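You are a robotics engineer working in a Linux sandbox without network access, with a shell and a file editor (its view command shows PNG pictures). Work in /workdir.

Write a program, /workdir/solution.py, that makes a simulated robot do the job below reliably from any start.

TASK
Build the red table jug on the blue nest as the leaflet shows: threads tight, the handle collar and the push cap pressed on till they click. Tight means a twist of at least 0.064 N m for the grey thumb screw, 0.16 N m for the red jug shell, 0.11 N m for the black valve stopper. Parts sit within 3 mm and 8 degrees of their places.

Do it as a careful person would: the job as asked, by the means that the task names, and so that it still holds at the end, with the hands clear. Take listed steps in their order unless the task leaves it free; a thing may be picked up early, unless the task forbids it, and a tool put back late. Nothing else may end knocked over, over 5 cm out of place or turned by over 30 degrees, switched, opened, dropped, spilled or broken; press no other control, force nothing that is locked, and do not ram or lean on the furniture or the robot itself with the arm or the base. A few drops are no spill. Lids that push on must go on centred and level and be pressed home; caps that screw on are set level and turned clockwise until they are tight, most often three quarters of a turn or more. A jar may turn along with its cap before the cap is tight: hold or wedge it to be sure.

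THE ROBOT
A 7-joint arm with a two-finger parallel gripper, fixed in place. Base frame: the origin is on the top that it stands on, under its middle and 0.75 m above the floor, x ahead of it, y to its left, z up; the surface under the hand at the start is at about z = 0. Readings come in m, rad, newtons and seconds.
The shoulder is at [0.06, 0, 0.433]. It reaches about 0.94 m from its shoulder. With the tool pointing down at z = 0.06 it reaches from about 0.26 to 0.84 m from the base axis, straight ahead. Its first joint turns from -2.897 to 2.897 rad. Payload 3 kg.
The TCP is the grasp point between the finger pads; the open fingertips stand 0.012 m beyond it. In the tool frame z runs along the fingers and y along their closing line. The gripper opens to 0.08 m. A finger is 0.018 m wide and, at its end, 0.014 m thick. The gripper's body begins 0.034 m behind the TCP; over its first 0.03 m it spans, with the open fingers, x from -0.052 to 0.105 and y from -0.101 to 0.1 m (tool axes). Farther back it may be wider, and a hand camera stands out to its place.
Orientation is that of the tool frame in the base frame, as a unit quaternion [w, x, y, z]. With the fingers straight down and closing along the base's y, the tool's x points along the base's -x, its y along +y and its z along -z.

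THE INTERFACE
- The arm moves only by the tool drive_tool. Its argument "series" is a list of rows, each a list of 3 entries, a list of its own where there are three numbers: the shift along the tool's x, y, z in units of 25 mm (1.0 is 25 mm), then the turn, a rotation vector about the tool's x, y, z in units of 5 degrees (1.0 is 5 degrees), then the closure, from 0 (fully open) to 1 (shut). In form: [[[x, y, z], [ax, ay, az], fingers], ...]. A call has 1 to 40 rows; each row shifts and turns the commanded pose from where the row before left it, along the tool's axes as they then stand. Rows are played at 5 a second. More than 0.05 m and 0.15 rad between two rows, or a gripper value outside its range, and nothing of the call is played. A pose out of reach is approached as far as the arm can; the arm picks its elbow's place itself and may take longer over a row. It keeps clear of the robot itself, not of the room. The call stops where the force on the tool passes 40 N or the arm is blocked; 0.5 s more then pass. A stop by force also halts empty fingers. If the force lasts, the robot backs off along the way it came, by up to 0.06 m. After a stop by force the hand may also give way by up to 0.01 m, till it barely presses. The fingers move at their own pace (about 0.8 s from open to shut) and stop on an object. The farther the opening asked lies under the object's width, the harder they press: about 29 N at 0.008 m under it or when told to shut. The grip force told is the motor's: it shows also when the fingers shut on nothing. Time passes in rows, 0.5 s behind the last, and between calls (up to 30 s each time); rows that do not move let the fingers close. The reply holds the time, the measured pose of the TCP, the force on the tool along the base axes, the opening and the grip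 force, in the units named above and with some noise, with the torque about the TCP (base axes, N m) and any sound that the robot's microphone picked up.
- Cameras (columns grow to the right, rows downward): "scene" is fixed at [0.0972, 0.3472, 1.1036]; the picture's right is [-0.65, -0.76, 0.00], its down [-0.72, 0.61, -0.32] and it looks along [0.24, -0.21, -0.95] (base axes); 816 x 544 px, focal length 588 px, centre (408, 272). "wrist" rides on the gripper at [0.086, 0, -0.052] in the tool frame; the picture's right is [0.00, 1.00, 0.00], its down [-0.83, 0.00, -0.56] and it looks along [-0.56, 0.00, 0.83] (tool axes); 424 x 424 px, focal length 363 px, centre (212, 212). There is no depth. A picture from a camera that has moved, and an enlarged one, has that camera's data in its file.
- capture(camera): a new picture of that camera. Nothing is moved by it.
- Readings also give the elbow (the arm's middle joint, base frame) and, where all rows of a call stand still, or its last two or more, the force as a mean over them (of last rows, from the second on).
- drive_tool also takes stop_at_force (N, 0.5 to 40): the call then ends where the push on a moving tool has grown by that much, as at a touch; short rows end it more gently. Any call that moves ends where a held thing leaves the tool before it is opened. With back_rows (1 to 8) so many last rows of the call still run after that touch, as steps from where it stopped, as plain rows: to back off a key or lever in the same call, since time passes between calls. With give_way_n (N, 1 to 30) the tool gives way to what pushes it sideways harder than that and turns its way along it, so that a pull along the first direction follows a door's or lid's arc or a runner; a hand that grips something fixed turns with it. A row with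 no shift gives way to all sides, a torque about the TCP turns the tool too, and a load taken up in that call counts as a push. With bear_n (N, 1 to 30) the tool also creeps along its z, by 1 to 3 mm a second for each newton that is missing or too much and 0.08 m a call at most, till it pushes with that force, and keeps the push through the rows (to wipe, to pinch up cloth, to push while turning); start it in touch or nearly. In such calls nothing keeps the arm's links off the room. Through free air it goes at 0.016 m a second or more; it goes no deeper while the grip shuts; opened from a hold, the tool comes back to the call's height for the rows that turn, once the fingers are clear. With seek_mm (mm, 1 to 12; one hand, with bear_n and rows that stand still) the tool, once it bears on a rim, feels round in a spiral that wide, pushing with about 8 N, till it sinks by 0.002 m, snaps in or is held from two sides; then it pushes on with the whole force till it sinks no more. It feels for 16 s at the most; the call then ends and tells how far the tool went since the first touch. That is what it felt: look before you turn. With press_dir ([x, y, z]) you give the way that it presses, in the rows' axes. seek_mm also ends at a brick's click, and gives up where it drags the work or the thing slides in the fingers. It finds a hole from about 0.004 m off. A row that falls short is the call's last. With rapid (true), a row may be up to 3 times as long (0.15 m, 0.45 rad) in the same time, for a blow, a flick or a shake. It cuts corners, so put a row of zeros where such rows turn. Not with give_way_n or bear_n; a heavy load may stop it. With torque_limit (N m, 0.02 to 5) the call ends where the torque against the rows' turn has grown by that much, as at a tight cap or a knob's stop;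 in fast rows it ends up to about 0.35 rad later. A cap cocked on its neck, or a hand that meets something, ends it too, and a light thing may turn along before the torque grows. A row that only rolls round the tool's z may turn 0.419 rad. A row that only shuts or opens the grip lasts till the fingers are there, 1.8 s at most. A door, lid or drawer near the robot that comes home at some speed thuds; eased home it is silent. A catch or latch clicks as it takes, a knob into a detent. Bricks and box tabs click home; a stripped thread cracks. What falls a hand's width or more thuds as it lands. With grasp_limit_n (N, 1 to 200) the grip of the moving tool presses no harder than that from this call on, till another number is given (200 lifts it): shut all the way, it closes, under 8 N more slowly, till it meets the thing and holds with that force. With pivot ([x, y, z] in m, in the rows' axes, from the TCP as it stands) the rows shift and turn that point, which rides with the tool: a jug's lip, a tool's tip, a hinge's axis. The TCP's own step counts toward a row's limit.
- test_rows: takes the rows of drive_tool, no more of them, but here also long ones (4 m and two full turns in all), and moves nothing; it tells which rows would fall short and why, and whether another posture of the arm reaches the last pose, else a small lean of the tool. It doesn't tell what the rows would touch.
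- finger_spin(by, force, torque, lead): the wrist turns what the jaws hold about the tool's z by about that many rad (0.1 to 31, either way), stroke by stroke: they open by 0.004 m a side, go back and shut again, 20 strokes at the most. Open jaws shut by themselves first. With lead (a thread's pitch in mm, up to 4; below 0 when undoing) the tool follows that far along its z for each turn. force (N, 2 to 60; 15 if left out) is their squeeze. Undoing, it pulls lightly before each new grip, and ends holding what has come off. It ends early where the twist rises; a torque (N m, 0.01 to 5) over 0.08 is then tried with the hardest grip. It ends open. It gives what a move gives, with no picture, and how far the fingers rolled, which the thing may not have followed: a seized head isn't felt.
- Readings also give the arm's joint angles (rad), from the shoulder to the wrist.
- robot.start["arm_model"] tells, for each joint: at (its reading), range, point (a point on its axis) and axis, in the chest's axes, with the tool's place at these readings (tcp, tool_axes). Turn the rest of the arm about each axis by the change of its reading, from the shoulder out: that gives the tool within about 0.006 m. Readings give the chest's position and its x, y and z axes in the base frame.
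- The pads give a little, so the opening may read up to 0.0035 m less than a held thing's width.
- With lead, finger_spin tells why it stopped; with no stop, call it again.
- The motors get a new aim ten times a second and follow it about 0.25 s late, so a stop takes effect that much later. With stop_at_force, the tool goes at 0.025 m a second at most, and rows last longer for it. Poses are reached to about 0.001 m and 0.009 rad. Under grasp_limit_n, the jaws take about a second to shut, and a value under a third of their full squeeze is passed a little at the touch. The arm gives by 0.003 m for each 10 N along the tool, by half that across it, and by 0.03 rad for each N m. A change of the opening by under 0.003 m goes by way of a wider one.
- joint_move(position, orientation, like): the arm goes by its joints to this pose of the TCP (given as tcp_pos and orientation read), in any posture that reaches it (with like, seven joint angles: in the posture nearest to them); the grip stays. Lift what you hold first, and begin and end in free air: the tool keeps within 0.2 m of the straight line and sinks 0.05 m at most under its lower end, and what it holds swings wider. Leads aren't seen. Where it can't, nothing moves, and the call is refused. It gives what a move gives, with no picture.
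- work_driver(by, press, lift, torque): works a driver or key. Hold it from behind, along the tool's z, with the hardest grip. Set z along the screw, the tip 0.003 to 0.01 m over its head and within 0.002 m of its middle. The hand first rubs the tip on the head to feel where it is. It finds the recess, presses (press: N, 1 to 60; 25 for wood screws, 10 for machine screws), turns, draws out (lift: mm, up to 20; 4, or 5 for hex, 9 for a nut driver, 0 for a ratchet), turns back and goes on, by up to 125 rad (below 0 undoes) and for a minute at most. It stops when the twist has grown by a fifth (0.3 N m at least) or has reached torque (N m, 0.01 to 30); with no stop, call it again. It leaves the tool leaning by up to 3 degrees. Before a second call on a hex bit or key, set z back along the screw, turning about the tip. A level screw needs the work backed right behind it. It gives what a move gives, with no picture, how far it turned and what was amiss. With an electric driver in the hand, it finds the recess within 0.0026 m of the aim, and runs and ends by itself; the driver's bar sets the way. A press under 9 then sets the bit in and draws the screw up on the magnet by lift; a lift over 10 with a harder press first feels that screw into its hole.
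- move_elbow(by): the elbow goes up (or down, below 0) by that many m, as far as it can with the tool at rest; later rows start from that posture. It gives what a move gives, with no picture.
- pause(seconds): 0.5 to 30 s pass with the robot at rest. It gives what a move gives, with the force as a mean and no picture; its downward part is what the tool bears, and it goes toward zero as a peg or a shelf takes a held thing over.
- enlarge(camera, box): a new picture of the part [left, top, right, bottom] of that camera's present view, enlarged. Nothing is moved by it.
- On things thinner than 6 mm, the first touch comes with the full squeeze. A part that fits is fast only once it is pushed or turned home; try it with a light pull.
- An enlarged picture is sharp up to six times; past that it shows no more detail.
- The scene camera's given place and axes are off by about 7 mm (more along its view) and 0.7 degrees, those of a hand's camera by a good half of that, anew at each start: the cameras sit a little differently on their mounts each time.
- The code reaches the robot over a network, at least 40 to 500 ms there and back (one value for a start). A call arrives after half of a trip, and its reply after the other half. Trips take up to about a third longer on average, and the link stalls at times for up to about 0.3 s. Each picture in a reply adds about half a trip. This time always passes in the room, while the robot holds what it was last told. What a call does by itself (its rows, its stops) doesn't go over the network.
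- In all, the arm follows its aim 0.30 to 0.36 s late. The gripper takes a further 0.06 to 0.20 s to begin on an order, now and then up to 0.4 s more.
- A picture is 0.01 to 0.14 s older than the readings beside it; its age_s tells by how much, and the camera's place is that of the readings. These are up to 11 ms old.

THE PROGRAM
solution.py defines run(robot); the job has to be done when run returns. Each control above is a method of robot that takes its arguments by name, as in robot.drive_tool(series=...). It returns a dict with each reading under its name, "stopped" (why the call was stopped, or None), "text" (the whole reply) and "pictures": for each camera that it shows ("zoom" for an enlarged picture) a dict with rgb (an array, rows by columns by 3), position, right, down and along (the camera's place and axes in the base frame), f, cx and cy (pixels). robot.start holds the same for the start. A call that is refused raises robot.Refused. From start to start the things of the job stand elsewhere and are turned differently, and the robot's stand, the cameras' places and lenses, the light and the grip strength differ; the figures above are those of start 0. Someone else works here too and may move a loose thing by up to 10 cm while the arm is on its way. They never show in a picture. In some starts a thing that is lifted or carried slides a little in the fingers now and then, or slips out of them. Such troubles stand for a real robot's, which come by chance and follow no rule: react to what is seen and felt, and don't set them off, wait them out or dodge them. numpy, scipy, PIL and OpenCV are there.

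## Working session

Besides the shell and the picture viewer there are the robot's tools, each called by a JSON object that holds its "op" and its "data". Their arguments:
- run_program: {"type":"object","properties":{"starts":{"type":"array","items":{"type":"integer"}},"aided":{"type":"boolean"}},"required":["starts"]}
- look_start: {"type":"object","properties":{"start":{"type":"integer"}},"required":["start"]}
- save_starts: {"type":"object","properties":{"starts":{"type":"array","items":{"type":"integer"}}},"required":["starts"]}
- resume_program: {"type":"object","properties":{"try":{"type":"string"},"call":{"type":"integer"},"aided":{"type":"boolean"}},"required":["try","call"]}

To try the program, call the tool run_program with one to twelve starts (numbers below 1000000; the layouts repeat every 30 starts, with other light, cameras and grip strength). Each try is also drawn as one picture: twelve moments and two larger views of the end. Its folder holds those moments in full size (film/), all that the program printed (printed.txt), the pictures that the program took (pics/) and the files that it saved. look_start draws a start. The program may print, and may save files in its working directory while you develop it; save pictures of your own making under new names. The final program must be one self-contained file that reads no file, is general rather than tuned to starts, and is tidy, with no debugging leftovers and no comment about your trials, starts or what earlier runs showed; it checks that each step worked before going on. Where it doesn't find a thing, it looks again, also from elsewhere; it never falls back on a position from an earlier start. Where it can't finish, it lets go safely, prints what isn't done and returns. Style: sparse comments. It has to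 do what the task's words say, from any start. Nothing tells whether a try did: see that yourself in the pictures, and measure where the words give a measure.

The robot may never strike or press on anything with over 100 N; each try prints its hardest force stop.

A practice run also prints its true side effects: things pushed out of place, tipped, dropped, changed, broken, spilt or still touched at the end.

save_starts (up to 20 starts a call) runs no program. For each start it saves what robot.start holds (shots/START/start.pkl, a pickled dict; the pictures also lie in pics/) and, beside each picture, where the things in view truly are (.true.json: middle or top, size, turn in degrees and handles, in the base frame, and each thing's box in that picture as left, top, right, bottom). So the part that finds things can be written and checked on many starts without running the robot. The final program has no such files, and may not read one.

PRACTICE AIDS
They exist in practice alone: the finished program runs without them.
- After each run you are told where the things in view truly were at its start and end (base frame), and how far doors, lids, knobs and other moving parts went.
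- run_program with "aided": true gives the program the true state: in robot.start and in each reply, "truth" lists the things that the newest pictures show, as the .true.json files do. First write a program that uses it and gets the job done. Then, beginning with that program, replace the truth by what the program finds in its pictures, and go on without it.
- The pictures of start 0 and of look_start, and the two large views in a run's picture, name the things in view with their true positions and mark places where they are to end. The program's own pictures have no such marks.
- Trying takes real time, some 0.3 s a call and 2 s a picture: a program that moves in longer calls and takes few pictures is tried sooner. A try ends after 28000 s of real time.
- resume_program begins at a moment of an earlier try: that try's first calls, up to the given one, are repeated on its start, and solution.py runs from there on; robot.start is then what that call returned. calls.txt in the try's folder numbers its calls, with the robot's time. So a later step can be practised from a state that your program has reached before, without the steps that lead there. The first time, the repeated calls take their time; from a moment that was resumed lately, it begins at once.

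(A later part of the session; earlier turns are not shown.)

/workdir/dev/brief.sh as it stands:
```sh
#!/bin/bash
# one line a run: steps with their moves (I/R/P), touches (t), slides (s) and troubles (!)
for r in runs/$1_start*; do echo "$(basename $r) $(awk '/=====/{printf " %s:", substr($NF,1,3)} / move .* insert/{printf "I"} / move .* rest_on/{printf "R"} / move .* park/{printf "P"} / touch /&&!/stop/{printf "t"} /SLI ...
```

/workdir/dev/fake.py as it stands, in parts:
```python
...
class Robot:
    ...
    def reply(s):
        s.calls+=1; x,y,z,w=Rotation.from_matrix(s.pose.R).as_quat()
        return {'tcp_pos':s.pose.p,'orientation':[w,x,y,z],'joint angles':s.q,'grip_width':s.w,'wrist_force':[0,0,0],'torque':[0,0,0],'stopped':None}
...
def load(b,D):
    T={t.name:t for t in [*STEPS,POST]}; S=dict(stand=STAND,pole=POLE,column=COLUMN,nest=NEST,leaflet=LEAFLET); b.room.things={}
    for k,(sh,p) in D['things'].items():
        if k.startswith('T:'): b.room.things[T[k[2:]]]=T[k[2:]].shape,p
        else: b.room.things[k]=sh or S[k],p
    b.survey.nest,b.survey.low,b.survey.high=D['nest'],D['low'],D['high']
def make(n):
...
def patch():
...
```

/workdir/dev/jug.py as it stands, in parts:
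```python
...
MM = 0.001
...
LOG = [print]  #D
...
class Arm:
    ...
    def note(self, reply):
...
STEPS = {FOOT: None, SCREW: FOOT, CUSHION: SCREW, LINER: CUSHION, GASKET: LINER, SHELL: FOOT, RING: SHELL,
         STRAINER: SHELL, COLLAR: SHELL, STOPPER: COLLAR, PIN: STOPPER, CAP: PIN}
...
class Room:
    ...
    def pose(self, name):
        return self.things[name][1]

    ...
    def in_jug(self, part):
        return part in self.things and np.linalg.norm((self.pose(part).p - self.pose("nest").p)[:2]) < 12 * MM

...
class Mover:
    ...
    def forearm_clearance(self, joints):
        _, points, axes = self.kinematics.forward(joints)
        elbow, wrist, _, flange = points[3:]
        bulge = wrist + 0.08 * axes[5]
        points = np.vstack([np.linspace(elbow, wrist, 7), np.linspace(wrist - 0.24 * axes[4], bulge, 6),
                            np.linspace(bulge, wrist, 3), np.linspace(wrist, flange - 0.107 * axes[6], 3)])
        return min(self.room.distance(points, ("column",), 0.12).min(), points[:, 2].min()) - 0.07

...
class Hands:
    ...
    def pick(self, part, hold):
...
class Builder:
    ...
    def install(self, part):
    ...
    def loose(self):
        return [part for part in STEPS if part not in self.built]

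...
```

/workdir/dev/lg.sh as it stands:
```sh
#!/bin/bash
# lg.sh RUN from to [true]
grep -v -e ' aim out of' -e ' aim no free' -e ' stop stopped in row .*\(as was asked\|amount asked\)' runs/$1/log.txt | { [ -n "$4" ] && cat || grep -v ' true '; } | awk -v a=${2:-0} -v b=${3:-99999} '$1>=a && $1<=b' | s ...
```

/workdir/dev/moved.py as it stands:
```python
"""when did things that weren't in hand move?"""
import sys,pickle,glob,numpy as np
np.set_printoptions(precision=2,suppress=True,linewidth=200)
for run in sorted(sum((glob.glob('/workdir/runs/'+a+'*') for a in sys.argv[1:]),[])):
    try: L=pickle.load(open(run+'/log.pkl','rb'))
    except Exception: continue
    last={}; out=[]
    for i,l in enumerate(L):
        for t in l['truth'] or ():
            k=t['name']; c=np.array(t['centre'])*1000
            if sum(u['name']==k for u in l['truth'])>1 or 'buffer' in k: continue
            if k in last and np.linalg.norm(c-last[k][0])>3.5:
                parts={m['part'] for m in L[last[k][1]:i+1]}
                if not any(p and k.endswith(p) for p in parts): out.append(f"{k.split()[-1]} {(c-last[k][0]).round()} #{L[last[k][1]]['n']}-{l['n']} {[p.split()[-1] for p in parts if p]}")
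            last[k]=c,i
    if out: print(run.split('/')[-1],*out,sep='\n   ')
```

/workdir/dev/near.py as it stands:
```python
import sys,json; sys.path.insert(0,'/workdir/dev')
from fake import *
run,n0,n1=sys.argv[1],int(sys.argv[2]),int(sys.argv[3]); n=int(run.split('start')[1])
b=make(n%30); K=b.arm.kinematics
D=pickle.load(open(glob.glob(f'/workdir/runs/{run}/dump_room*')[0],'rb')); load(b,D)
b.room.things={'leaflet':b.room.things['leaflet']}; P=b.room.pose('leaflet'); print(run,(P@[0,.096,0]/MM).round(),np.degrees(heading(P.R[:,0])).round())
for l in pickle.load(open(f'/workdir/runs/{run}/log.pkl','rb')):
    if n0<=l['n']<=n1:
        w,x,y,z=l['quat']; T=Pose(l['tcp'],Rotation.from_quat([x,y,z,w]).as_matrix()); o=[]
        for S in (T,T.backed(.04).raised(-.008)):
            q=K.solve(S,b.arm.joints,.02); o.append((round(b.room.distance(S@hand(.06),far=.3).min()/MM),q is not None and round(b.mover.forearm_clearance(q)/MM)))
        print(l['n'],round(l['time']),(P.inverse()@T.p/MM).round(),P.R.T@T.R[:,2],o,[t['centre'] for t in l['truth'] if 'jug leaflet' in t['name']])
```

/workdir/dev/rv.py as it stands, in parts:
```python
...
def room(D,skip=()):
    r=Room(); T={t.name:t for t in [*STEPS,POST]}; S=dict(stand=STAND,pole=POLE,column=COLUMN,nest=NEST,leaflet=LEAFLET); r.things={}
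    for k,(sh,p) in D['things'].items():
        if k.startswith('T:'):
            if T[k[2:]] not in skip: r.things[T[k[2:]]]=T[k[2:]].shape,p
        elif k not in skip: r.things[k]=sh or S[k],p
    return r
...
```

```bash
cd /workdir && python3 dev/final.py >/dev/null; cp dev/tidy.py solution.py; bash dev/brief.sh 040; python3 dev/moved.py 040
```

```text
040_start221  foo:Ist scr:It cus:It lin:It gas:Itt she:It rin:It str:It col:Itt sto:It pin:It cap:It
040_start222  foo:It scr:It cus:It lin:I!It gas:It she:It rin:It str:It col:RttIt sto:It pin:It cap:It
040_start224  foo:It scr:It cus:It lin:It gas:It she:It rin:It str:It col:Itt sto:It pin:It cap:It
040_start227  foo:Itt scr:It cus:It lin:It gas:It she:Itt rin:PsIt str:It col:RtstIst sto:It pin:Itsttttstttt cap:Ist
040_start233  foo:PIt scr:It cus:Ist lin:It gas:I!It she:It rin:Itt str:It col:RttItt sto:It pin:Itst cap:It
040_start234  foo:It scr:It cus:It lin:It gas:It she:Itt rin:It str:It col:RtIt sto:It pin:Istttttttttttttttttttttttttt cap:It
040_start235  foo:It scr:It cus:It lin:It gas:It she:Itt rin:It str:It col:RtItttttt sto:It pin:It cap:It
040_start236  foo:PIt scr:It cus:P!PIt lin:It gas:It she:It rin:It str:It col:RstttttttttIt sto:It pin:It cap:Ist
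040_start237  foo:It scr:It cus:It lin:It gas:It she:It rin:It str:It col:RtItt sto:Itt pin:Itt cap:It
040_start238  foo:It scr:It cus:Itt lin:PI!It gas:It she:It rin:It str:It col:It sto:It pin:It cap:It
040_start239  foo:It scr:It cus:Itt lin:It gas:It she:It rin:It str:It col:Ittttt sto:It pin:It cap:It
040_start238
   strainer [-1.  4.  0.] #879-886 ['cap']
   pin [-1.  4.  1.] #879-886 ['cap']
   stopper [-1.  4.  1.] #879-886 ['cap']
   strainer [ 1. -4.  0.] #886-888 ['cap']
   pin [ 1. -4. -1.] #886-888 ['cap']
   stopper [ 1. -4. -1.] #886-888 ['cap']
040_start239
   leaflet [13.  0.  0.] #785-787 ['cap']
   leaflet [12.  2.  0.] #787-793 ['cap']
```

```bash
cd /workdir && W=150 bash dev/lg.sh 040_start222 380 440 t | grep -v " bear"; echo; W=140 bash dev/lg.sh 040_start238 1335 1392 t | sed -n '/== push/,$p'; echo; python3 dev/near.py 040_start239 780 800; grep "move push" runs/040_start239/log.txt; echo;  W=130 bash dev/lg.sh 040_start234 1195 1250 t | sed -n '/== valve pin/,$p' | grep -v " bear"; grep "tight\|inspect valve st" runs/040_start227/log.txt | cut -c1-200
```

```text
386 #261 touch [0. 0. 0.] 0.20 [-0.02 -0.55 0.2 ] [-0.45 -0.57 3.17]
391 #266 true [337. 187. 55.] -25.00 0 [45. 64.] tcp [354.9 191.7 188.5]
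396 #269 true [337. 187. 55.] -25.00 0 [45. 64.] tcp [335.7 195.9 136.2]
396 #269 inspect cushion [337.78 186.98 46.04] top [337.56 187.11 65.13] 0.78 -164.97 [0.82]
396 #269 ===== glass liner
396 #269 move glass liner insert slant 0.00 0.00 spot [0. 0. 104.] 6.00 0.00
405 #274 true [445. 43. 56.] 47.00 0 [0. 112.] tcp [446.1 42.1 157.8]
405 #274 sight glass liner [-0.42 0.04 -0. ] [446.01 42.64 -0. ] 0.55 0.00
408 #276 true [445. 43. 56.] 47.00 0 [0. 112.] tcp [445. 42.5 128.8]
408 #276 sight glass liner [-0.52 0.07 -0. ] [445.91 42.66 -0. ] 0.53 0.00
415 #283 true [445. 43. 56.] 47.00 0 [0. 112.] tcp [445.5 43.2 106.9]
415 #283 grip glass liner [-0.24 -0.22 -0.18] 0.57 37.80 at [445.99 42.64 0. ]
416 #285 true [447. 43. 56.] 48.00 0 [0. 112.] tcp [445.7 43.3 129.7]
416 #285 held glass liner [-2.72 -12.14 -0.27] 6.95 0.37 0.22 34.90 at [446.01 42.51 22.62]
416 #285 held glass liner [-1.89 -9.61 -2.35] 5.13 0.36 0.21 34.90 at [446.01 42.51 22.62]
418 #286 stop stopped in row 1: the held thing left the tool [0.50 0.50 0.00]
418 #286 TROUBLE Trouble stopped on the way: stopped in row 1: the held thing left the tool
440 #303 hunt glass liner 1.13 [448.21 42.38 0. ]

1335 #873 ===== push cap
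1335 #873 move push cap insert slant 0.20 0.20 spot [0. 0. 11.] 6.00 0.00
1342 #877 true [357. -12. 9.] -140.00 0 [0. 18.] tcp [360.4 -23. 67.4]
1342 #877 sight push cap [0.38 0.38 0. ] [356.76 -11.34 0. ] 0.76 0.00
1344 #879 true [357. -12. 9.] -140.00 0 [0. 18.] tcp [359.6 -17.4 37.7]
1344 #879 sight push cap [0.28 0.4 0. ] [356.66 -11.32 0. ] 0.72 0.00
1348 #882 stop stopped in row 1: the arm was blocked (forearm on something outside); the commanded pose is now the measured o [0.60 0.50 -0.
1352 #886 true [356. -12. 10.] -140.00 0 [0. 19.] tcp [356.6 -12.3 16.7]
1352 #886 grip push cap [-0.14 0.34 0.73] 0.83 27.50 at [356.46 -11.42 0. ]
1354 #888 true [356. -11. 32.] -140.00 0 [22. 41.] tcp [356.3 -11.8 38.5]
1354 #888 held push cap [-0.32 0.75 -0.24] 0.19 0.84 0.83 27.50 at [356. -10.58 22.53]
1360 #892 true [335. 117. 242.] -50.00 0 [233. 252.] tcp [336.4 117.4 249.7]
1360 #892 held push cap [-1.01 -0.45 -0.44] 0.40 0.75 0.70 27.50 at [335.96 117.91 233.73]
1374 #902 bear 6 [336.14 117.75 222.8 ] [1.01 0.5 2.64]
1376 #903 HEARD snap
1376 #903 bear 10 [336.54 117.95 221.9 ] [1.13 0.11 8.35]
1376 #903 touch [0. 0. 0.] 0.23 [0.44 0.27 0.23] [1.13 0.11 8.35]
1382 #908 true [336. 117. 215.] -50.00 0 [206. 224.] tcp [340.3 119.3 295.8]
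1388 #911 true [336. 117. 215.] -50.00 0 [206. 224.] tcp [332.4 139.9 291.9]
1388 #911 inspect push cap [335.6 117.72 205.38] top [335.58 117.71 223.18] 0.08 -45.24 [1.00]

040_start239 [686.  27.   0.] -133.0
780 1169 [  26. -224.  290.] [-0.02  0.1  -0.99] [(273, 50), (292, 50)] [[0.684, 0.029, 0.133]]
785 1177 [276. 106.  62.] [-0.35  0.14 -0.93] [(27, 50), (41, 50)] [[0.684, 0.029, 0.133]]
787 1180 [265. 110.  39.] [-0.36  0.14 -0.92] [(13, 50), (30, 50)] [[0.697, 0.029, 0.133]]
793 1187 [257. 112.  17.] [-0.36  0.14 -0.92] [(4, 48), (20, 50)] [[0.709, 0.031, 0.133]]
795 1188 [257. 112.  39.] [-0.36  0.14 -0.92] [(9, 48), (23, 50)] [[0.709, 0.031, 0.133]]
799 1197 [  19. -208.  250.] [ 0.24 -0.3  -0.92] [(212, 50), (216, 50)] [[0.709, 0.031, 0.133]]
1169 #780 move push cap insert slant 0.39 0.39 spot [ 0.  0. 11.] 4.00 21.60

509 #335 tight 12.60 [0.   0.06 0.   0.07 0.09 0.08 0.09 0.12 0.1  0.06 0.1  0.1  0.12 0.09 0.09 0.11 0.12 0.12 0.11 0.1  0.11 0.18] 0.00
908 #598 tight 9.27 [0.   0.14 0.15 0.17 0.2  0.18 0.19 0.2  0.2  0.25 0.2  0.25 0.23 0.24 0.24 0.26] -0.01
1316 #853 inspect valve stopper [478.46 185.76 186.03] top [478.02 186.64 214.61] 1.97 -165.07 [0.68]
1412 #914 tight 6.07 [0.   0.06 0.08 0.13 0.11 0.12 0.14 0.07 0.15 0.15 0.15 0.17] -0.01
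1422 #922 inspect valve stopper [477.62 186.61 182.87] top [478.24 187.02 211.47] 1.49 -165.06 [0.69]
```

```bash
cd /workdir && grep -h "stop " runs/040_start222/log.txt | grep -v "as was asked\|amount asked" | cut -c1-190; grep -H "blocked" runs/03[39]*/log.txt runs/040*/log.txt | cut -c6-130; cat > dev/redo.py <<'E'
"""redo.py RUN N: plan the step that began at dump N again and print the postures at the pick."""
from fake import *
run,N=sys.argv[1],sys.argv[2]; n=int(run.split('start')[1]); patch()
b=make(n%30); D=pickle.load(open(f'/workdir/runs/{run}/dump_step_{N}.pkl','rb')); load(b,D); r=b.arm.robot
r.q,r.pose=D['joints'],D['pose']; b.arm.note(r.reply())
b.built=[p for p in STEPS if b.room.in_jug(p)]; part=b.loose()[0]
def say(*a):
    if a[0] in('sight','grip','move'): print(a[0],b.arm.pose.p/MM,b.arm.joints,round(b.mover.forearm_clearance(b.arm.joints)/MM))
jug.LOG[0]=say; b.install(part)
E
cd dev; python3 redo.py 040_start238 873; python3 redo.py 040_start239 780; awk '$2>1345 && $2<1353' ../runs/040_start238/calls.txt | tr '\n' ';';  awk '$2>1183 && $2<1188' ../runs/040_start239/calls.txt | tr '\n' ';'
```

```text
343 #228    stop stopped in row 1: the force on the tool passed its limit at 40 N (the readings are from after the stop); the c [0.00 0.80 -0.30]
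418 #286    stop stopped in row 1: the held thing left the tool; the commanded pose is now the measured one [0.50 0.50 0.00]
039_start215/log.txt:1109 #733    stop stopped in row 4: the arm was blocked (hand on something outside); the commanded pose 
039_start215/log.txt:1109 #733 TROUBLE Trouble stopped on the way: stopped in row 4: the arm was blocked (hand on something o
039_start215/log.txt:1112 #735    stop stopped in row 3: the arm was blocked (hand on something outside); the commanded pose 
040_start238/log.txt:1348 #882    stop stopped in row 1: the arm was blocked (forearm on something outside); the commanded po
move [362.74  83.65 337.4 ] [ 0.26 -0.59 -0.03  2.89  0.09  0.89 -2.07] 50
sight [360.98 -21.63  65.92] [-0.51  0.52  0.35  2.82  0.24 -0.06 -2.44] 27
sight [358.68 -16.67  38.46] [-0.48  0.64  0.32  2.78  0.23 -0.13 -2.44] 2
grip [356.87 -12.78  16.88] [-0.45  0.73  0.3   2.74  0.22 -0.19 -2.44] -17
move [434.1  226.25 290.5 ] [ 0.52 -0.1   0.04  2.62 -0.15  0.59 -1.9 ] 50
sight [ 503.91 -180.74   63.6 ] [-1.1   0.87  0.76  2.28  1.28 -0.23 -2.35] -23
sight [ 513.62 -176.2    37.73] [-1.11  1.    0.78  2.22  1.22 -0.3  -2.35] -39
grip [ 521.25 -172.64   17.4 ] [-1.1   1.08  0.78  2.17  1.18 -0.34 -2.35] -52
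880 1346.0 s drive_tool;881 1347.1 s drive_tool;882 1348.2 s drive_tool;883 1349.3 s drive_tool;884 1350.3 s drive_tool;885 1352.0 s drive_tool;886 1352.2 s capture;790 1183.7 s drive_tool;791 1184.8 s drive_tool;792 1186.6 s drive_tool;793 1186.8 s capture;
```

```bash
cd /workdir/dev && cat >> redo.py <<'E'
E
sed -i 's/^jug.LOG\[0\]=say; b.install(part)/tr=Mover.travel; sw=Mover.swing; ap=Hands.approach\ndef tr2(s,g,j=None,*a,**k):\n    if j is not None and not a and not k: print(" travel",g.p\/MM,j,round(s.forearm_clearance(j)\/MM))\n    tr(s,g,j,*a,**k)\ndef sw2(s,g,j): print("  swing",g.p\/MM,j); sw(s,g,j)\ndef ap2(s,part,hold):\n    j=s.mover.posture(s.room.pose(part)@hold.stance); print(" planned",j,j is not None and round(s.mover.forearm_clearance(j)\/MM)); Mover.swing=sw2; r=ap(s,part,hold); Mover.swing=sw; return r\nMover.travel=tr2; Hands.approach=ap2\njug.LOG[0]=say; b.install(part)/' redo.py; python3 redo.py 040_start238 873 | head -7; python3 redo.py 040_start239 780 | head -7; cd ..; W=170 bash dev/lg.sh 040_start222 300 350 t
```

```text
move [362.74  83.65 337.4 ] [ 0.26 -0.59 -0.03  2.89  0.09  0.89 -2.07] 50
 planned [-0.4   0.72  0.14  2.74 -0.3  -0.19 -2.  ] 1
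 travel [360.98 -21.63  65.92] [-0.55  0.53  0.25  2.81 -0.33 -0.05 -2.  ] 44
  swing [360.98 -21.63 210.92] [-0.45 -0.07  0.33  2.79  0.25  0.78 -2.32]
sight [360.98 -21.63  65.92] [-0.51  0.52  0.35  2.82  0.24 -0.06 -2.44] 27
sight [358.68 -16.67  38.46] [-0.48  0.64  0.32  2.78  0.23 -0.13 -2.44] 2
grip [356.87 -12.78  16.88] [-0.45  0.73  0.3   2.74  0.22 -0.19 -2.44] -17
move [434.1  226.25 290.5 ] [ 0.52 -0.1   0.04  2.62 -0.15  0.59 -1.9 ] 50
 planned [-0.88  0.92  0.28  2.3  -0.54 -0.26 -0.62] 31
 travel [ 503.91 -180.74   63.6 ] [-1.    0.78  0.36  2.42 -0.58 -0.21 -0.62] 50
  swing [ 411.29 -143.03  298.6 ] [-0.3  -0.34 -0.11  2.89  0.68  0.41 -1.45]
sight [ 503.91 -180.74   63.6 ] [-1.1   0.87  0.76  2.28  1.28 -0.23 -2.35] -23
sight [ 513.62 -176.2    37.73] [-1.11  1.    0.78  2.22  1.22 -0.3  -2.35] -39
grip [ 521.25 -172.64   17.4 ] [-1.1   1.08  0.78  2.17  1.18 -0.34 -2.35] -52
342 #227 tight 12.58 [0. 0.02 0.1 0.11 0.12 0.11 0.11 0.13 0.13 0.09 0.11 0.08 0.12 0.33] 0.01
343 #228 stop stopped in row 1: the force on the tool passed its limit at 40 N (the readings are from after the stop); the c [0.00 0.80 -0.30]
347 #232 true [336. 187. 38.] -115.00 0 [25. 50.] tcp [343.4 185. 120.9]
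```

```bash
cd /workdir && W=130 bash dev/lg.sh 040_start234 1100 1600 t | sed -n '/== valve pin/,/== push/p' | grep -v " bear\|lead" | cut -d' ' -f1,3- | head -52; W=130 bash dev/lg.sh 040_start234 1100 1200 t | tail -12 | grep -B2 "inspect valve st"
```

```text
1192 ===== valve pin
1192 move valve pin insert slant 0.79 0.79 spot [0. 0. 26.5] 6.00 0.00
1202 true [267. -94. 15.] -2.00 0 [0. 30.] tcp [278.6 -56.5 67.1]
1202 sight valve pin [0.54 0.48 -0. ] [266.98 -94.71 -0. ] 0.87 0.00
1204 true [267. -94. 15.] -2.00 0 [0. 30.] tcp [272.5 -73.6 48.7]
1204 sight valve pin [0.52 0.53 -0. ] [266.96 -94.66 -0. ] 0.65 0.00
1213 true [267. -94. 15.] -1.00 1 [0. 30.] tcp [268.1 -87.6 32.6]
1213 grip valve pin [0.08 -0.03 -0.16] 0.75 12.80 at [266.17 -94.45 -0. ]
1214 true [266. -94. 37.] -1.00 1 [22. 53.] tcp [267.9 -87.8 55.2]
1214 held valve pin [-0.06 -0.15 0.36] 0.16 0.86 0.86 12.80 at [266.01 -94.7 22.44]
1221 true [407. 187. 243.] -31.00 1 [228. 258.] tcp [411.2 192.1 260.6]
1221 held valve pin [-0.58 -0.55 1.61] 0.93 0.76 0.65 12.70 at [406.31 187.03 227.82]
1221 SLID valve pin [-0.58 -0.55 1.61] 0.93
1233 touch [0. 0. 0.] 6.72 [0.39 0.55 6.72] [-0.92 -0.81 3.68]
1238 true [407. 188. 209.] -31.00 1 [194. 225.] tcp [411.6 192.5 227.1]
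1238 held valve pin [0.82 0.83 6.77] 5.25 0.72 0.75 12.70 at [406.64 187.09 195.82]
1247 touch [-0.87 -0.23 0. ] 6.82 [-0.31 0.25 6.82] [-0.68 -0.2 3.28]
1260 touch [-0.64 0.64 0. ] 6.73 [0.39 0.74 6.73] [-0.87 -0.31 3.36]
1274 touch [0.23 0.87 0. ] 6.71 [0.64 0.88 6.71] [-1.33 -0.59 3.48]
1288 touch [0. -0.1 0. ] 6.91 [0.54 0.28 6.91] [-0.06 -0.18 3.42]
1289 true [406. 187. 209.] -31.00 1 [194. 224.] tcp [411.1 191.5 226.7]
1289 held valve pin [-0.03 0. -0.06] 0.07 0.77 0.77 12.70 at [406.08 186.21 195.41]
1297 touch [0.87 0.23 0. ] 6.82 [0.58 0.56 6.82] [-1.39 -0.26 3.46]
1304 touch [0.64 -0.64 0. ] 7.03 [1.3 -0.61 7.03] [-1.38 0.49 3.36]
1314 touch [-0.23 -0.87 0. ] 7.05 [-0.12 -0.7 7.05] [0.43 0.16 3.79]
1324 touch [-1.74 -0.47 0. ] 6.73 [-1.49 -0.77 6.73] [1.24 0.42 3.2 ]
1329 true [405. 187. 209.] -32.00 1 [193. 224.] tcp [410.1 191.5 226.3]
1329 held valve pin [-0.01 -0.01 -0.04] 0.02 0.76 0.76 12.70 at [405. 186.14 195.04]
1338 touch [1.74 -0.46 0. ] 6.95 [2.06 0.5 6.95] [-1.3 -0.53 3.93]
1352 touch [1.35 -0.91 0. ] 6.85 [0.53 -0.44 6.85] [-0.58 -0.53 3.52]
1363 touch [-1.27 1.27 0. ] 7.05 [-1.05 1.63 7.05] [0.77 -1.1 3.09]
1375 touch [-1. 1.3 0. ] 6.85 [-0.4 1.37 6.85] [0.36 -0.76 2.96]
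1376 true [406. 189. 210.] -32.00 1 [194. 225.] tcp [411. 193.1 227.2]
1376 held valve pin [-0.1 -0.11 -0.09] 0.28 0.74 0.74 12.70 at [405.84 187.71 195.95]
1386 touch [0.47 -1.74 0. ] 7.00 [1.73 -0.82 7. ] [-1.53 0.84 3.77]
1396 touch [0.46 1.74 0. ] 6.80 [0.49 1.1 6.8 ] [-0.55 -0.96 3.6 ]
1406 touch [-1.27 -1.27 0. ] 6.74 [-0.69 -1.06 6.74] [0.51 0.59 3.61]
1416 touch [1.74 0.47 0. ] 6.89 [1.09 0.06 6.89] [-1.21 -0.76 3.69]
1421 true [408. 188. 210.] -32.00 1 [194. 225.] tcp [412.8 192.1 227.2]
1421 held valve pin [-0.15 -0.13 -0.02] 0.33 0.76 0.75 12.70 at [407.49 186.73 195.97]
1430 touch [0.17 -0.22 0. ] 6.78 [0.27 -0.56 6.78] [-0.61 -0.28 3.57]
1444 touch [-1.74 0.46 0. ] 6.85 [-1.15 1.26 6.85] [1.3 -1.09 3.81]
1458 touch [-1.88 -0.47 0. ] 6.77 [-1.17 -0.15 6.77] [-0.11 -0.08 3.25]
1470 touch [1.27 -1.27 0. ] 6.91 [1.54 -1.12 6.91] [-1.19 0.51 2.63]
1471 true [408. 186. 209.] -31.00 1 [193. 224.] tcp [412.6 191. 226.4]
1471 held valve pin [-0.1 -0.06 -0.07] 0.16 0.76 0.76 12.70 at [407.58 185.71 195.11]
1480 touch [-0.47 1.74 0. ] 6.80 [-0.59 2.66 6.8 ] [0.06 -1.68 3.64]
1490 touch [-0.46 -1.74 0. ] 6.89 [0.41 -1.86 6.89] [-0.28 1.5 3.54]
1497 touch [1.27 1.27 0. ] 7.07 [2.02 1.05 7.07] [-1.23 -0.76 3.46]
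1507 touch [0. 0. 0.] 6.65 [-0.39 0.17 6.65] [0.57 -0.51 3.43]
1512 true [406. 188. 209.] -31.00 1 [193. 224.] tcp [410.6 192.9 226.3]
1512 held valve pin [-0.02 -0.05 -0.26] 0.05 0.78 0.77 12.70 at [405.35 187.68 195.04]
1188 #735 true [407. 187. 196.] 146.00 0 [182. 210.] tcp [405.2 195.9 282.1]
1192 #738 true [407. 187. 196.] 146.00 0 [182. 210.] tcp [415.4 186.4 282.9]
1192 #738 inspect valve stopper [406.3 186.73 183.14] top [406.35 186.74 211.74] 0.10 -135.11 [0.76]
```

```bash
cd /workdir; ls; wc -l src/*.py solution.py; cat src/e_plan.py
```

```text
dev
pics
runs
shots
solution.py
src
start0
view
   257 src/a_core.py
   208 src/b_shapes.py
   199 src/c_vision.py
    91 src/d_parts.py
   234 src/e_plan.py
   131 src/f_eyes.py
   136 src/g_find.py
   287 src/h_survey.py
   198 src/i_grasp.py
   259 src/j_hands.py
   432 src/k_build.py
  2418 solution.py
  4850 total
# ---------------------------------------------------------------- room and paths

def crust(low, high, spacing=15):
    """Points on the faces of a box."""
    axes = [np.linspace(a, b, int(np.ceil((b - a) / spacing)) + 1) for a, b in zip(low, high)]
    points = np.stack(np.meshgrid(*axes), -1).reshape(-1, 3)
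    return points[((points == low) | (points == high)).any(1)] * MM


PALM = np.vstack([crust((-22, -103, -50), (22, 103, -37), 11), crust((-22, -103, -115), (22, 103, -60), 22),
                  crust((-53, -17, -88), (-29, 17, -48)),
                  crust((76, -14, -88), (111, 14, -52)), crust((28, -10, -108), (90, 10, -88)),
                  crust((-45, -45, -160), (45, 45, -115), 30), crust((-20, -92, -160), (20, -45, -120), 25),
                  *[circle(46 * MM, z * MM, 10)[0] for z in (-225, -260, -295)]])
FINGER = np.vstack([crust((-9, 0, -9), (9, 14.5, 12), 7), crust((-10, 2, -22), (10, 20, -14), 10),
                    crust((-10, 2, -37), (10, 26, -30), 12)])
FAR = 40 * MM
LIFTS = ((0, 0), (-0.025, 0), (0, 0.25), (0.04, 0), (-0.05, 0), (0, 0.5), (0.04, 0.3), (-0.1, 0), (0.08, 0.1), (0.05, 0.6),
         (-0.16, 0), (0.12, 0.4))


def fingers(width):
    one = FINGER + [0, width / 2, 0]
    return np.vstack([one, one * [1, -1, 1]])


def hand(width):
    return np.vstack([fingers(width), PALM])


def spread(poses, points):
    """The points as each of the poses places them."""
    return np.array([pose @ points for pose in poses])


class Room:
    """Where things are, as far as known."""

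    def __init__(self):
        self.forget()

    def forget(self):
        self.things = {"stand": (STAND, Pose()), "pole": (POLE, Pose()), "column": (COLUMN, Pose())}
        self.floor = 0.0

    def pose(self, name):
        return self.things[name][1]

    def near(self, point, *skip):
        """The things that may hide something at this point."""
        return [(shape, pose) for thing, (shape, pose) in self.things.items()
                if isinstance(thing, Thing) and thing not in skip and np.linalg.norm(pose @ shape.middle - point) < shape.span + 0.1]

    def in_jug(self, part):
        return part in self.things and np.linalg.norm((self.pose(part).p - self.pose("nest").p)[:2]) < 12 * MM

    def put(self, thing, pose):
        if thing is RING and pose.tilt > TAU / 4:
            pose = pose @ Pose(UP * thing.top, turn([np.pi, 0, 0]))
        if thing.shape.round and pose.tilt > 0.5:
            pose = Pose(pose.p, yawed(heading(pose.R[:, 2])) @ turn([0, pose.tilt, 0]))
        if pose.tilt < 0.06 and abs(pose.p[2]) < 2.5 * MM:
            pose = Pose(pose @ (UP * thing.mark) * [1, 1, 0], yawed(heading(pose.R[:, 0])))
        self.things[thing] = thing.shape, pose

    def distance(self, points, skip=(), far=FAR):
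        flat = np.ascontiguousarray(points.reshape(-1, 3).T)
        nearest, low, high = np.full(flat.shape[1], far), flat.min(1), flat.max(1)
        for name, (shape, pose) in self.things.items():
            middle, half = pose @ shape.middle, np.abs(pose.R) @ (shape.high - shape.middle) + far
            if name not in skip and (middle + half > low).all() and (middle - half < high).all():
                local = pose.R.T @ (flat - middle[:, None])
                close = (np.abs(local) < (shape.high - shape.middle + far)[:, None]).all(0)
                if close.any():
                    nearest[close] = np.minimum(nearest[close], shape.distance(local.T[close] + shape.middle))
        return nearest.reshape(points.shape[:-1])

    def clearance(self, points, skip=()):
        return np.minimum(self.distance(points, skip), points[..., 2] - self.floor).min(-1)


class Mover:
    """Moves the hand, with what it holds, through the room."""

    def __init__(self, arm, room):
        self.arm, self.room, self.kinematics = arm, room, arm.kinematics
        self.load = np.zeros((0, 3))

    def outline(self):
        return np.vstack([hand(self.arm.width), self.load])

    def forearm_clearance(self, joints):
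        _, points, axes = self.kinematics.forward(joints)
        elbow, wrist, _, flange = points[3:]
        bulge = wrist + 0.08 * axes[5]
        points = np.vstack([np.linspace(elbow, wrist, 7), np.linspace(wrist - 0.24 * axes[4], bulge, 6),
                            np.linspace(bulge, wrist, 3), np.linspace(wrist, flange - 0.107 * axes[6], 3)])
        return min(self.room.distance(points, ("column",), 0.12).min(), points[:, 2].min()) - 0.07

    def posture(self, goal):
        joints = self.kinematics.solve(goal, self.arm.joints, 0.02)
        return joints if joints is not None and self.forearm_clearance(joints) > 0 else None

    def onward(self, goal, joints, most=1.3):
        """Joint angles for the goal in the same kind of posture as those given, or None."""
        found = self.kinematics.solve(goal, joints, 3)
        return found if found is not None and np.abs(found - joints).max() < most else None

    def above(self, pose, joints, height, room=0.0):
        """The way up to a height, shifted or leant as far as the arm and the room asked for need, and the joint angles there; or None."""
        if height <= pose.p[2]:
            return [pose], joints
        outward, outline = spoke(heading(pose.p - self.kinematics.shoulder)), self.outline()
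        least = min(self.room.clearance(pose @ outline) - 1.5 * MM, 5 * MM)
        for shift, lean in LIFTS:
            lifted = Pose(pose.p + UP * (height - pose.p[2]) + shift * outward, turn(lean * np.cross(UP, outward)) @ pose.R)
            way = line(pose, lifted)
            if all(self.kinematics.roomy(step, 0.05) for step in way[1:]):
                clearance = self.room.clearance(spread(way, outline))
                found = self.onward(lifted, joints) if clearance.min() > least and clearance[-1] > room else None
                if found is not None:
                    return [pose, lifted], found
        return None

    def wriggle(self, pose, joints, height, room=0.0):
        """The same for a winding way round whatever hangs over the hand."""
        outline = self.outline()
        least = min(self.room.clearance(pose @ outline) - 1.5 * MM, 4 * MM)
        waiting, seen, order = [(0.0, 0, [pose], joints)], set(), itertools.count(1)
        while waiting and len(seen) < 500:
            _, _, way, joints = heapq.heappop(waiting)
            here = way[-1]
            cell = tuple(np.rint(np.r_[here.p / 0.015, turn_of(pose.R.T @ here.R) / 0.12]))
            if cell in seen:
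                continue
            seen.add(cell)
            clearance = self.room.clearance(spread(line(way[max(len(way) - 2, 0)], here), outline))
            joints = self.onward(here, joints, 0.45) if len(way) > 1 and clearance.min() > least else joints
            if clearance.min() <= least or joints is None or (len(way) > 1 and self.forearm_clearance(joints) < 0):
                continue
            if here.p[2] >= height and clearance[-1] > room:
                return way, joints
            steps = [here.backed(0.025), here.raised(0.03)] + [here.shifted(0.02 * spoke(angle)) for angle in np.arange(6) * TAU / 6]
            steps += [Pose(here.p, turn(0.17 * axis) @ here.R) for axis in np.r_[np.eye(3), -np.eye(3)]]
            for step in steps:
                cost = 0.004 * len(way) - min(step.p[2], height) - 0.06 * step.tilt - 0.8 * min(clearance[-1], 0.02)
                heapq.heappush(waiting, (cost, next(order), way + [step], joints))
        return None

    def sweep(self, start, goal):
        """Poses and joint angles on the way by the joints."""
        joints = np.linspace(start, goal, int((np.abs(goal - start) * [1, 1, 1, 1, 0.5, 0.5, 0.3]).max() / 0.03) + 2)
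        return [self.kinematics.forward(q)[0] for q in joints], joints

    def route(self, goal, joints, margin, thorough):
        """The ways up to both ends of the swing that leads to the goal: low with a load, else over the heads of the parts."""
        start, outline = self.arm.pose, self.outline()
        cruise = 0.19 if not len(self.load) and np.linalg.norm((goal.p - start.p)[:2]) > 0.1 else 0
        heights = np.r_[0, np.arange(min(start.p[2], goal.p[2]) + 0.025, 0.62, 0.03)]
        heights = sorted(heights, key=lambda height: max(height, min(start.p[2], goal.p[2])) < cruise)
        options = [(self.above, height, room) for room in (0.0, margin) for height in heights]
        options += [(self.wriggle, height, margin) for height in (0.2, 0.3, 0.4, 0.5) if thorough]
        best = -0.6 * margin, None
        for lift, height, room in options:
            if best[0] >= 0 or (best[1] and lift == self.wriggle):
                break
            first = lift(start, self.arm.joints, height, room)
            last = first and lift(goal, joints, height, room)
            if last is None:
                continue
            poses, angles = self.sweep(first[1], last[1])
            slack = self.room.clearance(spread(poses, outline)).min() - margin
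            if slack > best[0]:
                slack = min(slack, *(self.forearm_clearance(q) + 2 * MM for q in angles[::3]))
            if slack > min(best[0] + MM, 0):
                best = slack, (first, last)
        if best[1] is None:
            log('DUMP', 'route', goal, joints)  #D
            raise NoWay("no free way")
        if max(len(best[1][0][0]), len(best[1][1][0])) > 2: log('wriggle', len(best[1][0][0]), len(best[1][1][0]), best[0] / MM)  #D
        return best[1]

    def swing(self, goal, joints):
        """Goes by the joints, in pieces that each stay near their chord."""
        poses, angles = self.sweep(self.arm.joints, joints)
        points, first, most = np.array([pose.p for pose in poses]), 0, len(poses)
        poses[-1] = goal
        while first < len(poses) - 1:
            last = min(first + most, len(poses) - 1)
            while last > first + 1:
                piece = points[first:last + 1]
                stray = np.linalg.norm(piece - np.linspace(piece[0], piece[-1], len(piece)), axis=1).max()
                if stray < 0.14 and piece[:, 2].min() > min(piece[0, 2], piece[-1, 2]) - 0.03:
                    break
                last = (first + 2 * last) // 3
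            try:
                self.arm.jump(poses[last], angles[last])
            except self.arm.robot.Refused as refusal:
                most = (last - first + 1) // 2
                if most < 4:
                    raise NoWay(str(refusal)) from None
                continue
            self.check()
            first = last

    def check(self):
        if self.arm.reply["stopped"]:
            raise Trouble("stopped on the way: " + self.arm.reply["stopped"])

    def slide(self, *goals, step=0.04):
        if max(self.arm.pose.gap(goals[-1])) > MM:
            self.arm.glide(*goals, step=step)
            self.check()

    def rise(self, height):
        pose, joints = self.arm.pose, self.arm.joints
        lifted = self.above(pose, joints, height) or self.wriggle(pose, joints, height)
        self.slide(*lifted[0] if lifted else [pose.raised(height - pose.p[2])])

    def travel(self, goal, joints=None, thorough=True):
        joints = self.posture(goal) if joints is None else joints
        if joints is None:
            raise NoWay("out of reach")
        (up, _), (down, joints) = self.route(goal, joints, 16 * MM, thorough)
        self.slide(*up[1:] or up)
        self.swing(down[-1], joints)
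        self.slide(*down[::-1])
        if self.arm.pose.gap(goal)[0] > 8 * MM:
            raise NoWay("the arm fell short")


def line(start, goal):
    length, angle = start.gap(goal)
    return [start.toward(goal, share) for share in np.linspace(0, 1, int((length + 0.1 * angle) / 0.012) + 2)]
```

```bash
cd /workdir; cat dev/redo.py; grep -n "def open_to" -A25 src/*.py; grep -n "def jump" -A25 src/*.py
```

```text
"""redo.py RUN N: plan the step that began at dump N again and print the postures at the pick."""
from fake import *
run,N=sys.argv[1],sys.argv[2]; n=int(run.split('start')[1]); patch()
b=make(n%30); D=pickle.load(open(f'/workdir/runs/{run}/dump_step_{N}.pkl','rb')); load(b,D); r=b.arm.robot
r.q,r.pose=D['joints'],D['pose']; b.arm.note(r.reply())
b.built=[p for p in STEPS if b.room.in_jug(p)]; part=b.loose()[0]
def say(*a):
    if a[0] in('sight','grip','move'): print(a[0],b.arm.pose.p/MM,b.arm.joints,round(b.mover.forearm_clearance(b.arm.joints)/MM))
tr=Mover.travel; sw=Mover.swing; ap=Hands.approach
def tr2(s,g,j=None,*a,**k):
    if j is not None and not a and not k: print(" travel",g.p/MM,j,round(s.forearm_clearance(j)/MM))
    tr(s,g,j,*a,**k)
def sw2(s,g,j): print("  swing",g.p/MM,j); sw(s,g,j)
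def ap2(s,part,hold):
    j=s.mover.posture(s.room.pose(part)@hold.stance); print(" planned",j,j is not None and round(s.mover.forearm_clearance(j)/MM)); Mover.swing=sw2; r=ap(s,part,hold); Mover.swing=sw; return r
Mover.travel=tr2; Hands.approach=ap2
jug.LOG[0]=say; b.install(part)
src/a_core.py:248:    def open_to(self, width):
src/a_core.py-249-        self.closure = float(np.clip(1 - width / 0.08, 0, 1))
src/a_core.py-250-        return self.drive([self.row()])
src/a_core.py-251-
src/a_core.py-252-    def grip(self, force=200):
src/a_core.py-253-        self.closure = 1.0
src/a_core.py-254-        return self.drive([self.row()] * 2, grasp_limit_n=force)
src/a_core.py-255-
src/a_core.py-256-    def rest(self, seconds=0.5):
src/a_core.py-257-        return self.note(self.robot.pause(seconds=seconds))
src/a_core.py:243:    def jump(self, goal, joints):
src/a_core.py-244-        x, y, z, w = Rotation.from_matrix(goal.R).as_quat().tolist()
src/a_core.py-245-        return self.note(self.robot.joint_move(position=(goal.p + self.bias).tolist(), orientation=[w, x, y, z],
src/a_core.py-246-                                               like=joints.tolist()))
src/a_core.py-247-
src/a_core.py-248-    def open_to(self, width):
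src/a_core.py-249-        self.closure = float(np.clip(1 - width / 0.08, 0, 1))
src/a_core.py-250-        return self.drive([self.row()])
src/a_core.py-251-
src/a_core.py-252-    def grip(self, force=200):
src/a_core.py-253-        self.closure = 1.0
src/a_core.py-254-        return self.drive([self.row()] * 2, grasp_limit_n=force)
src/a_core.py-255-
src/a_core.py-256-    def rest(self, seconds=0.5):
src/a_core.py-257-        return self.note(self.robot.pause(seconds=seconds))
```

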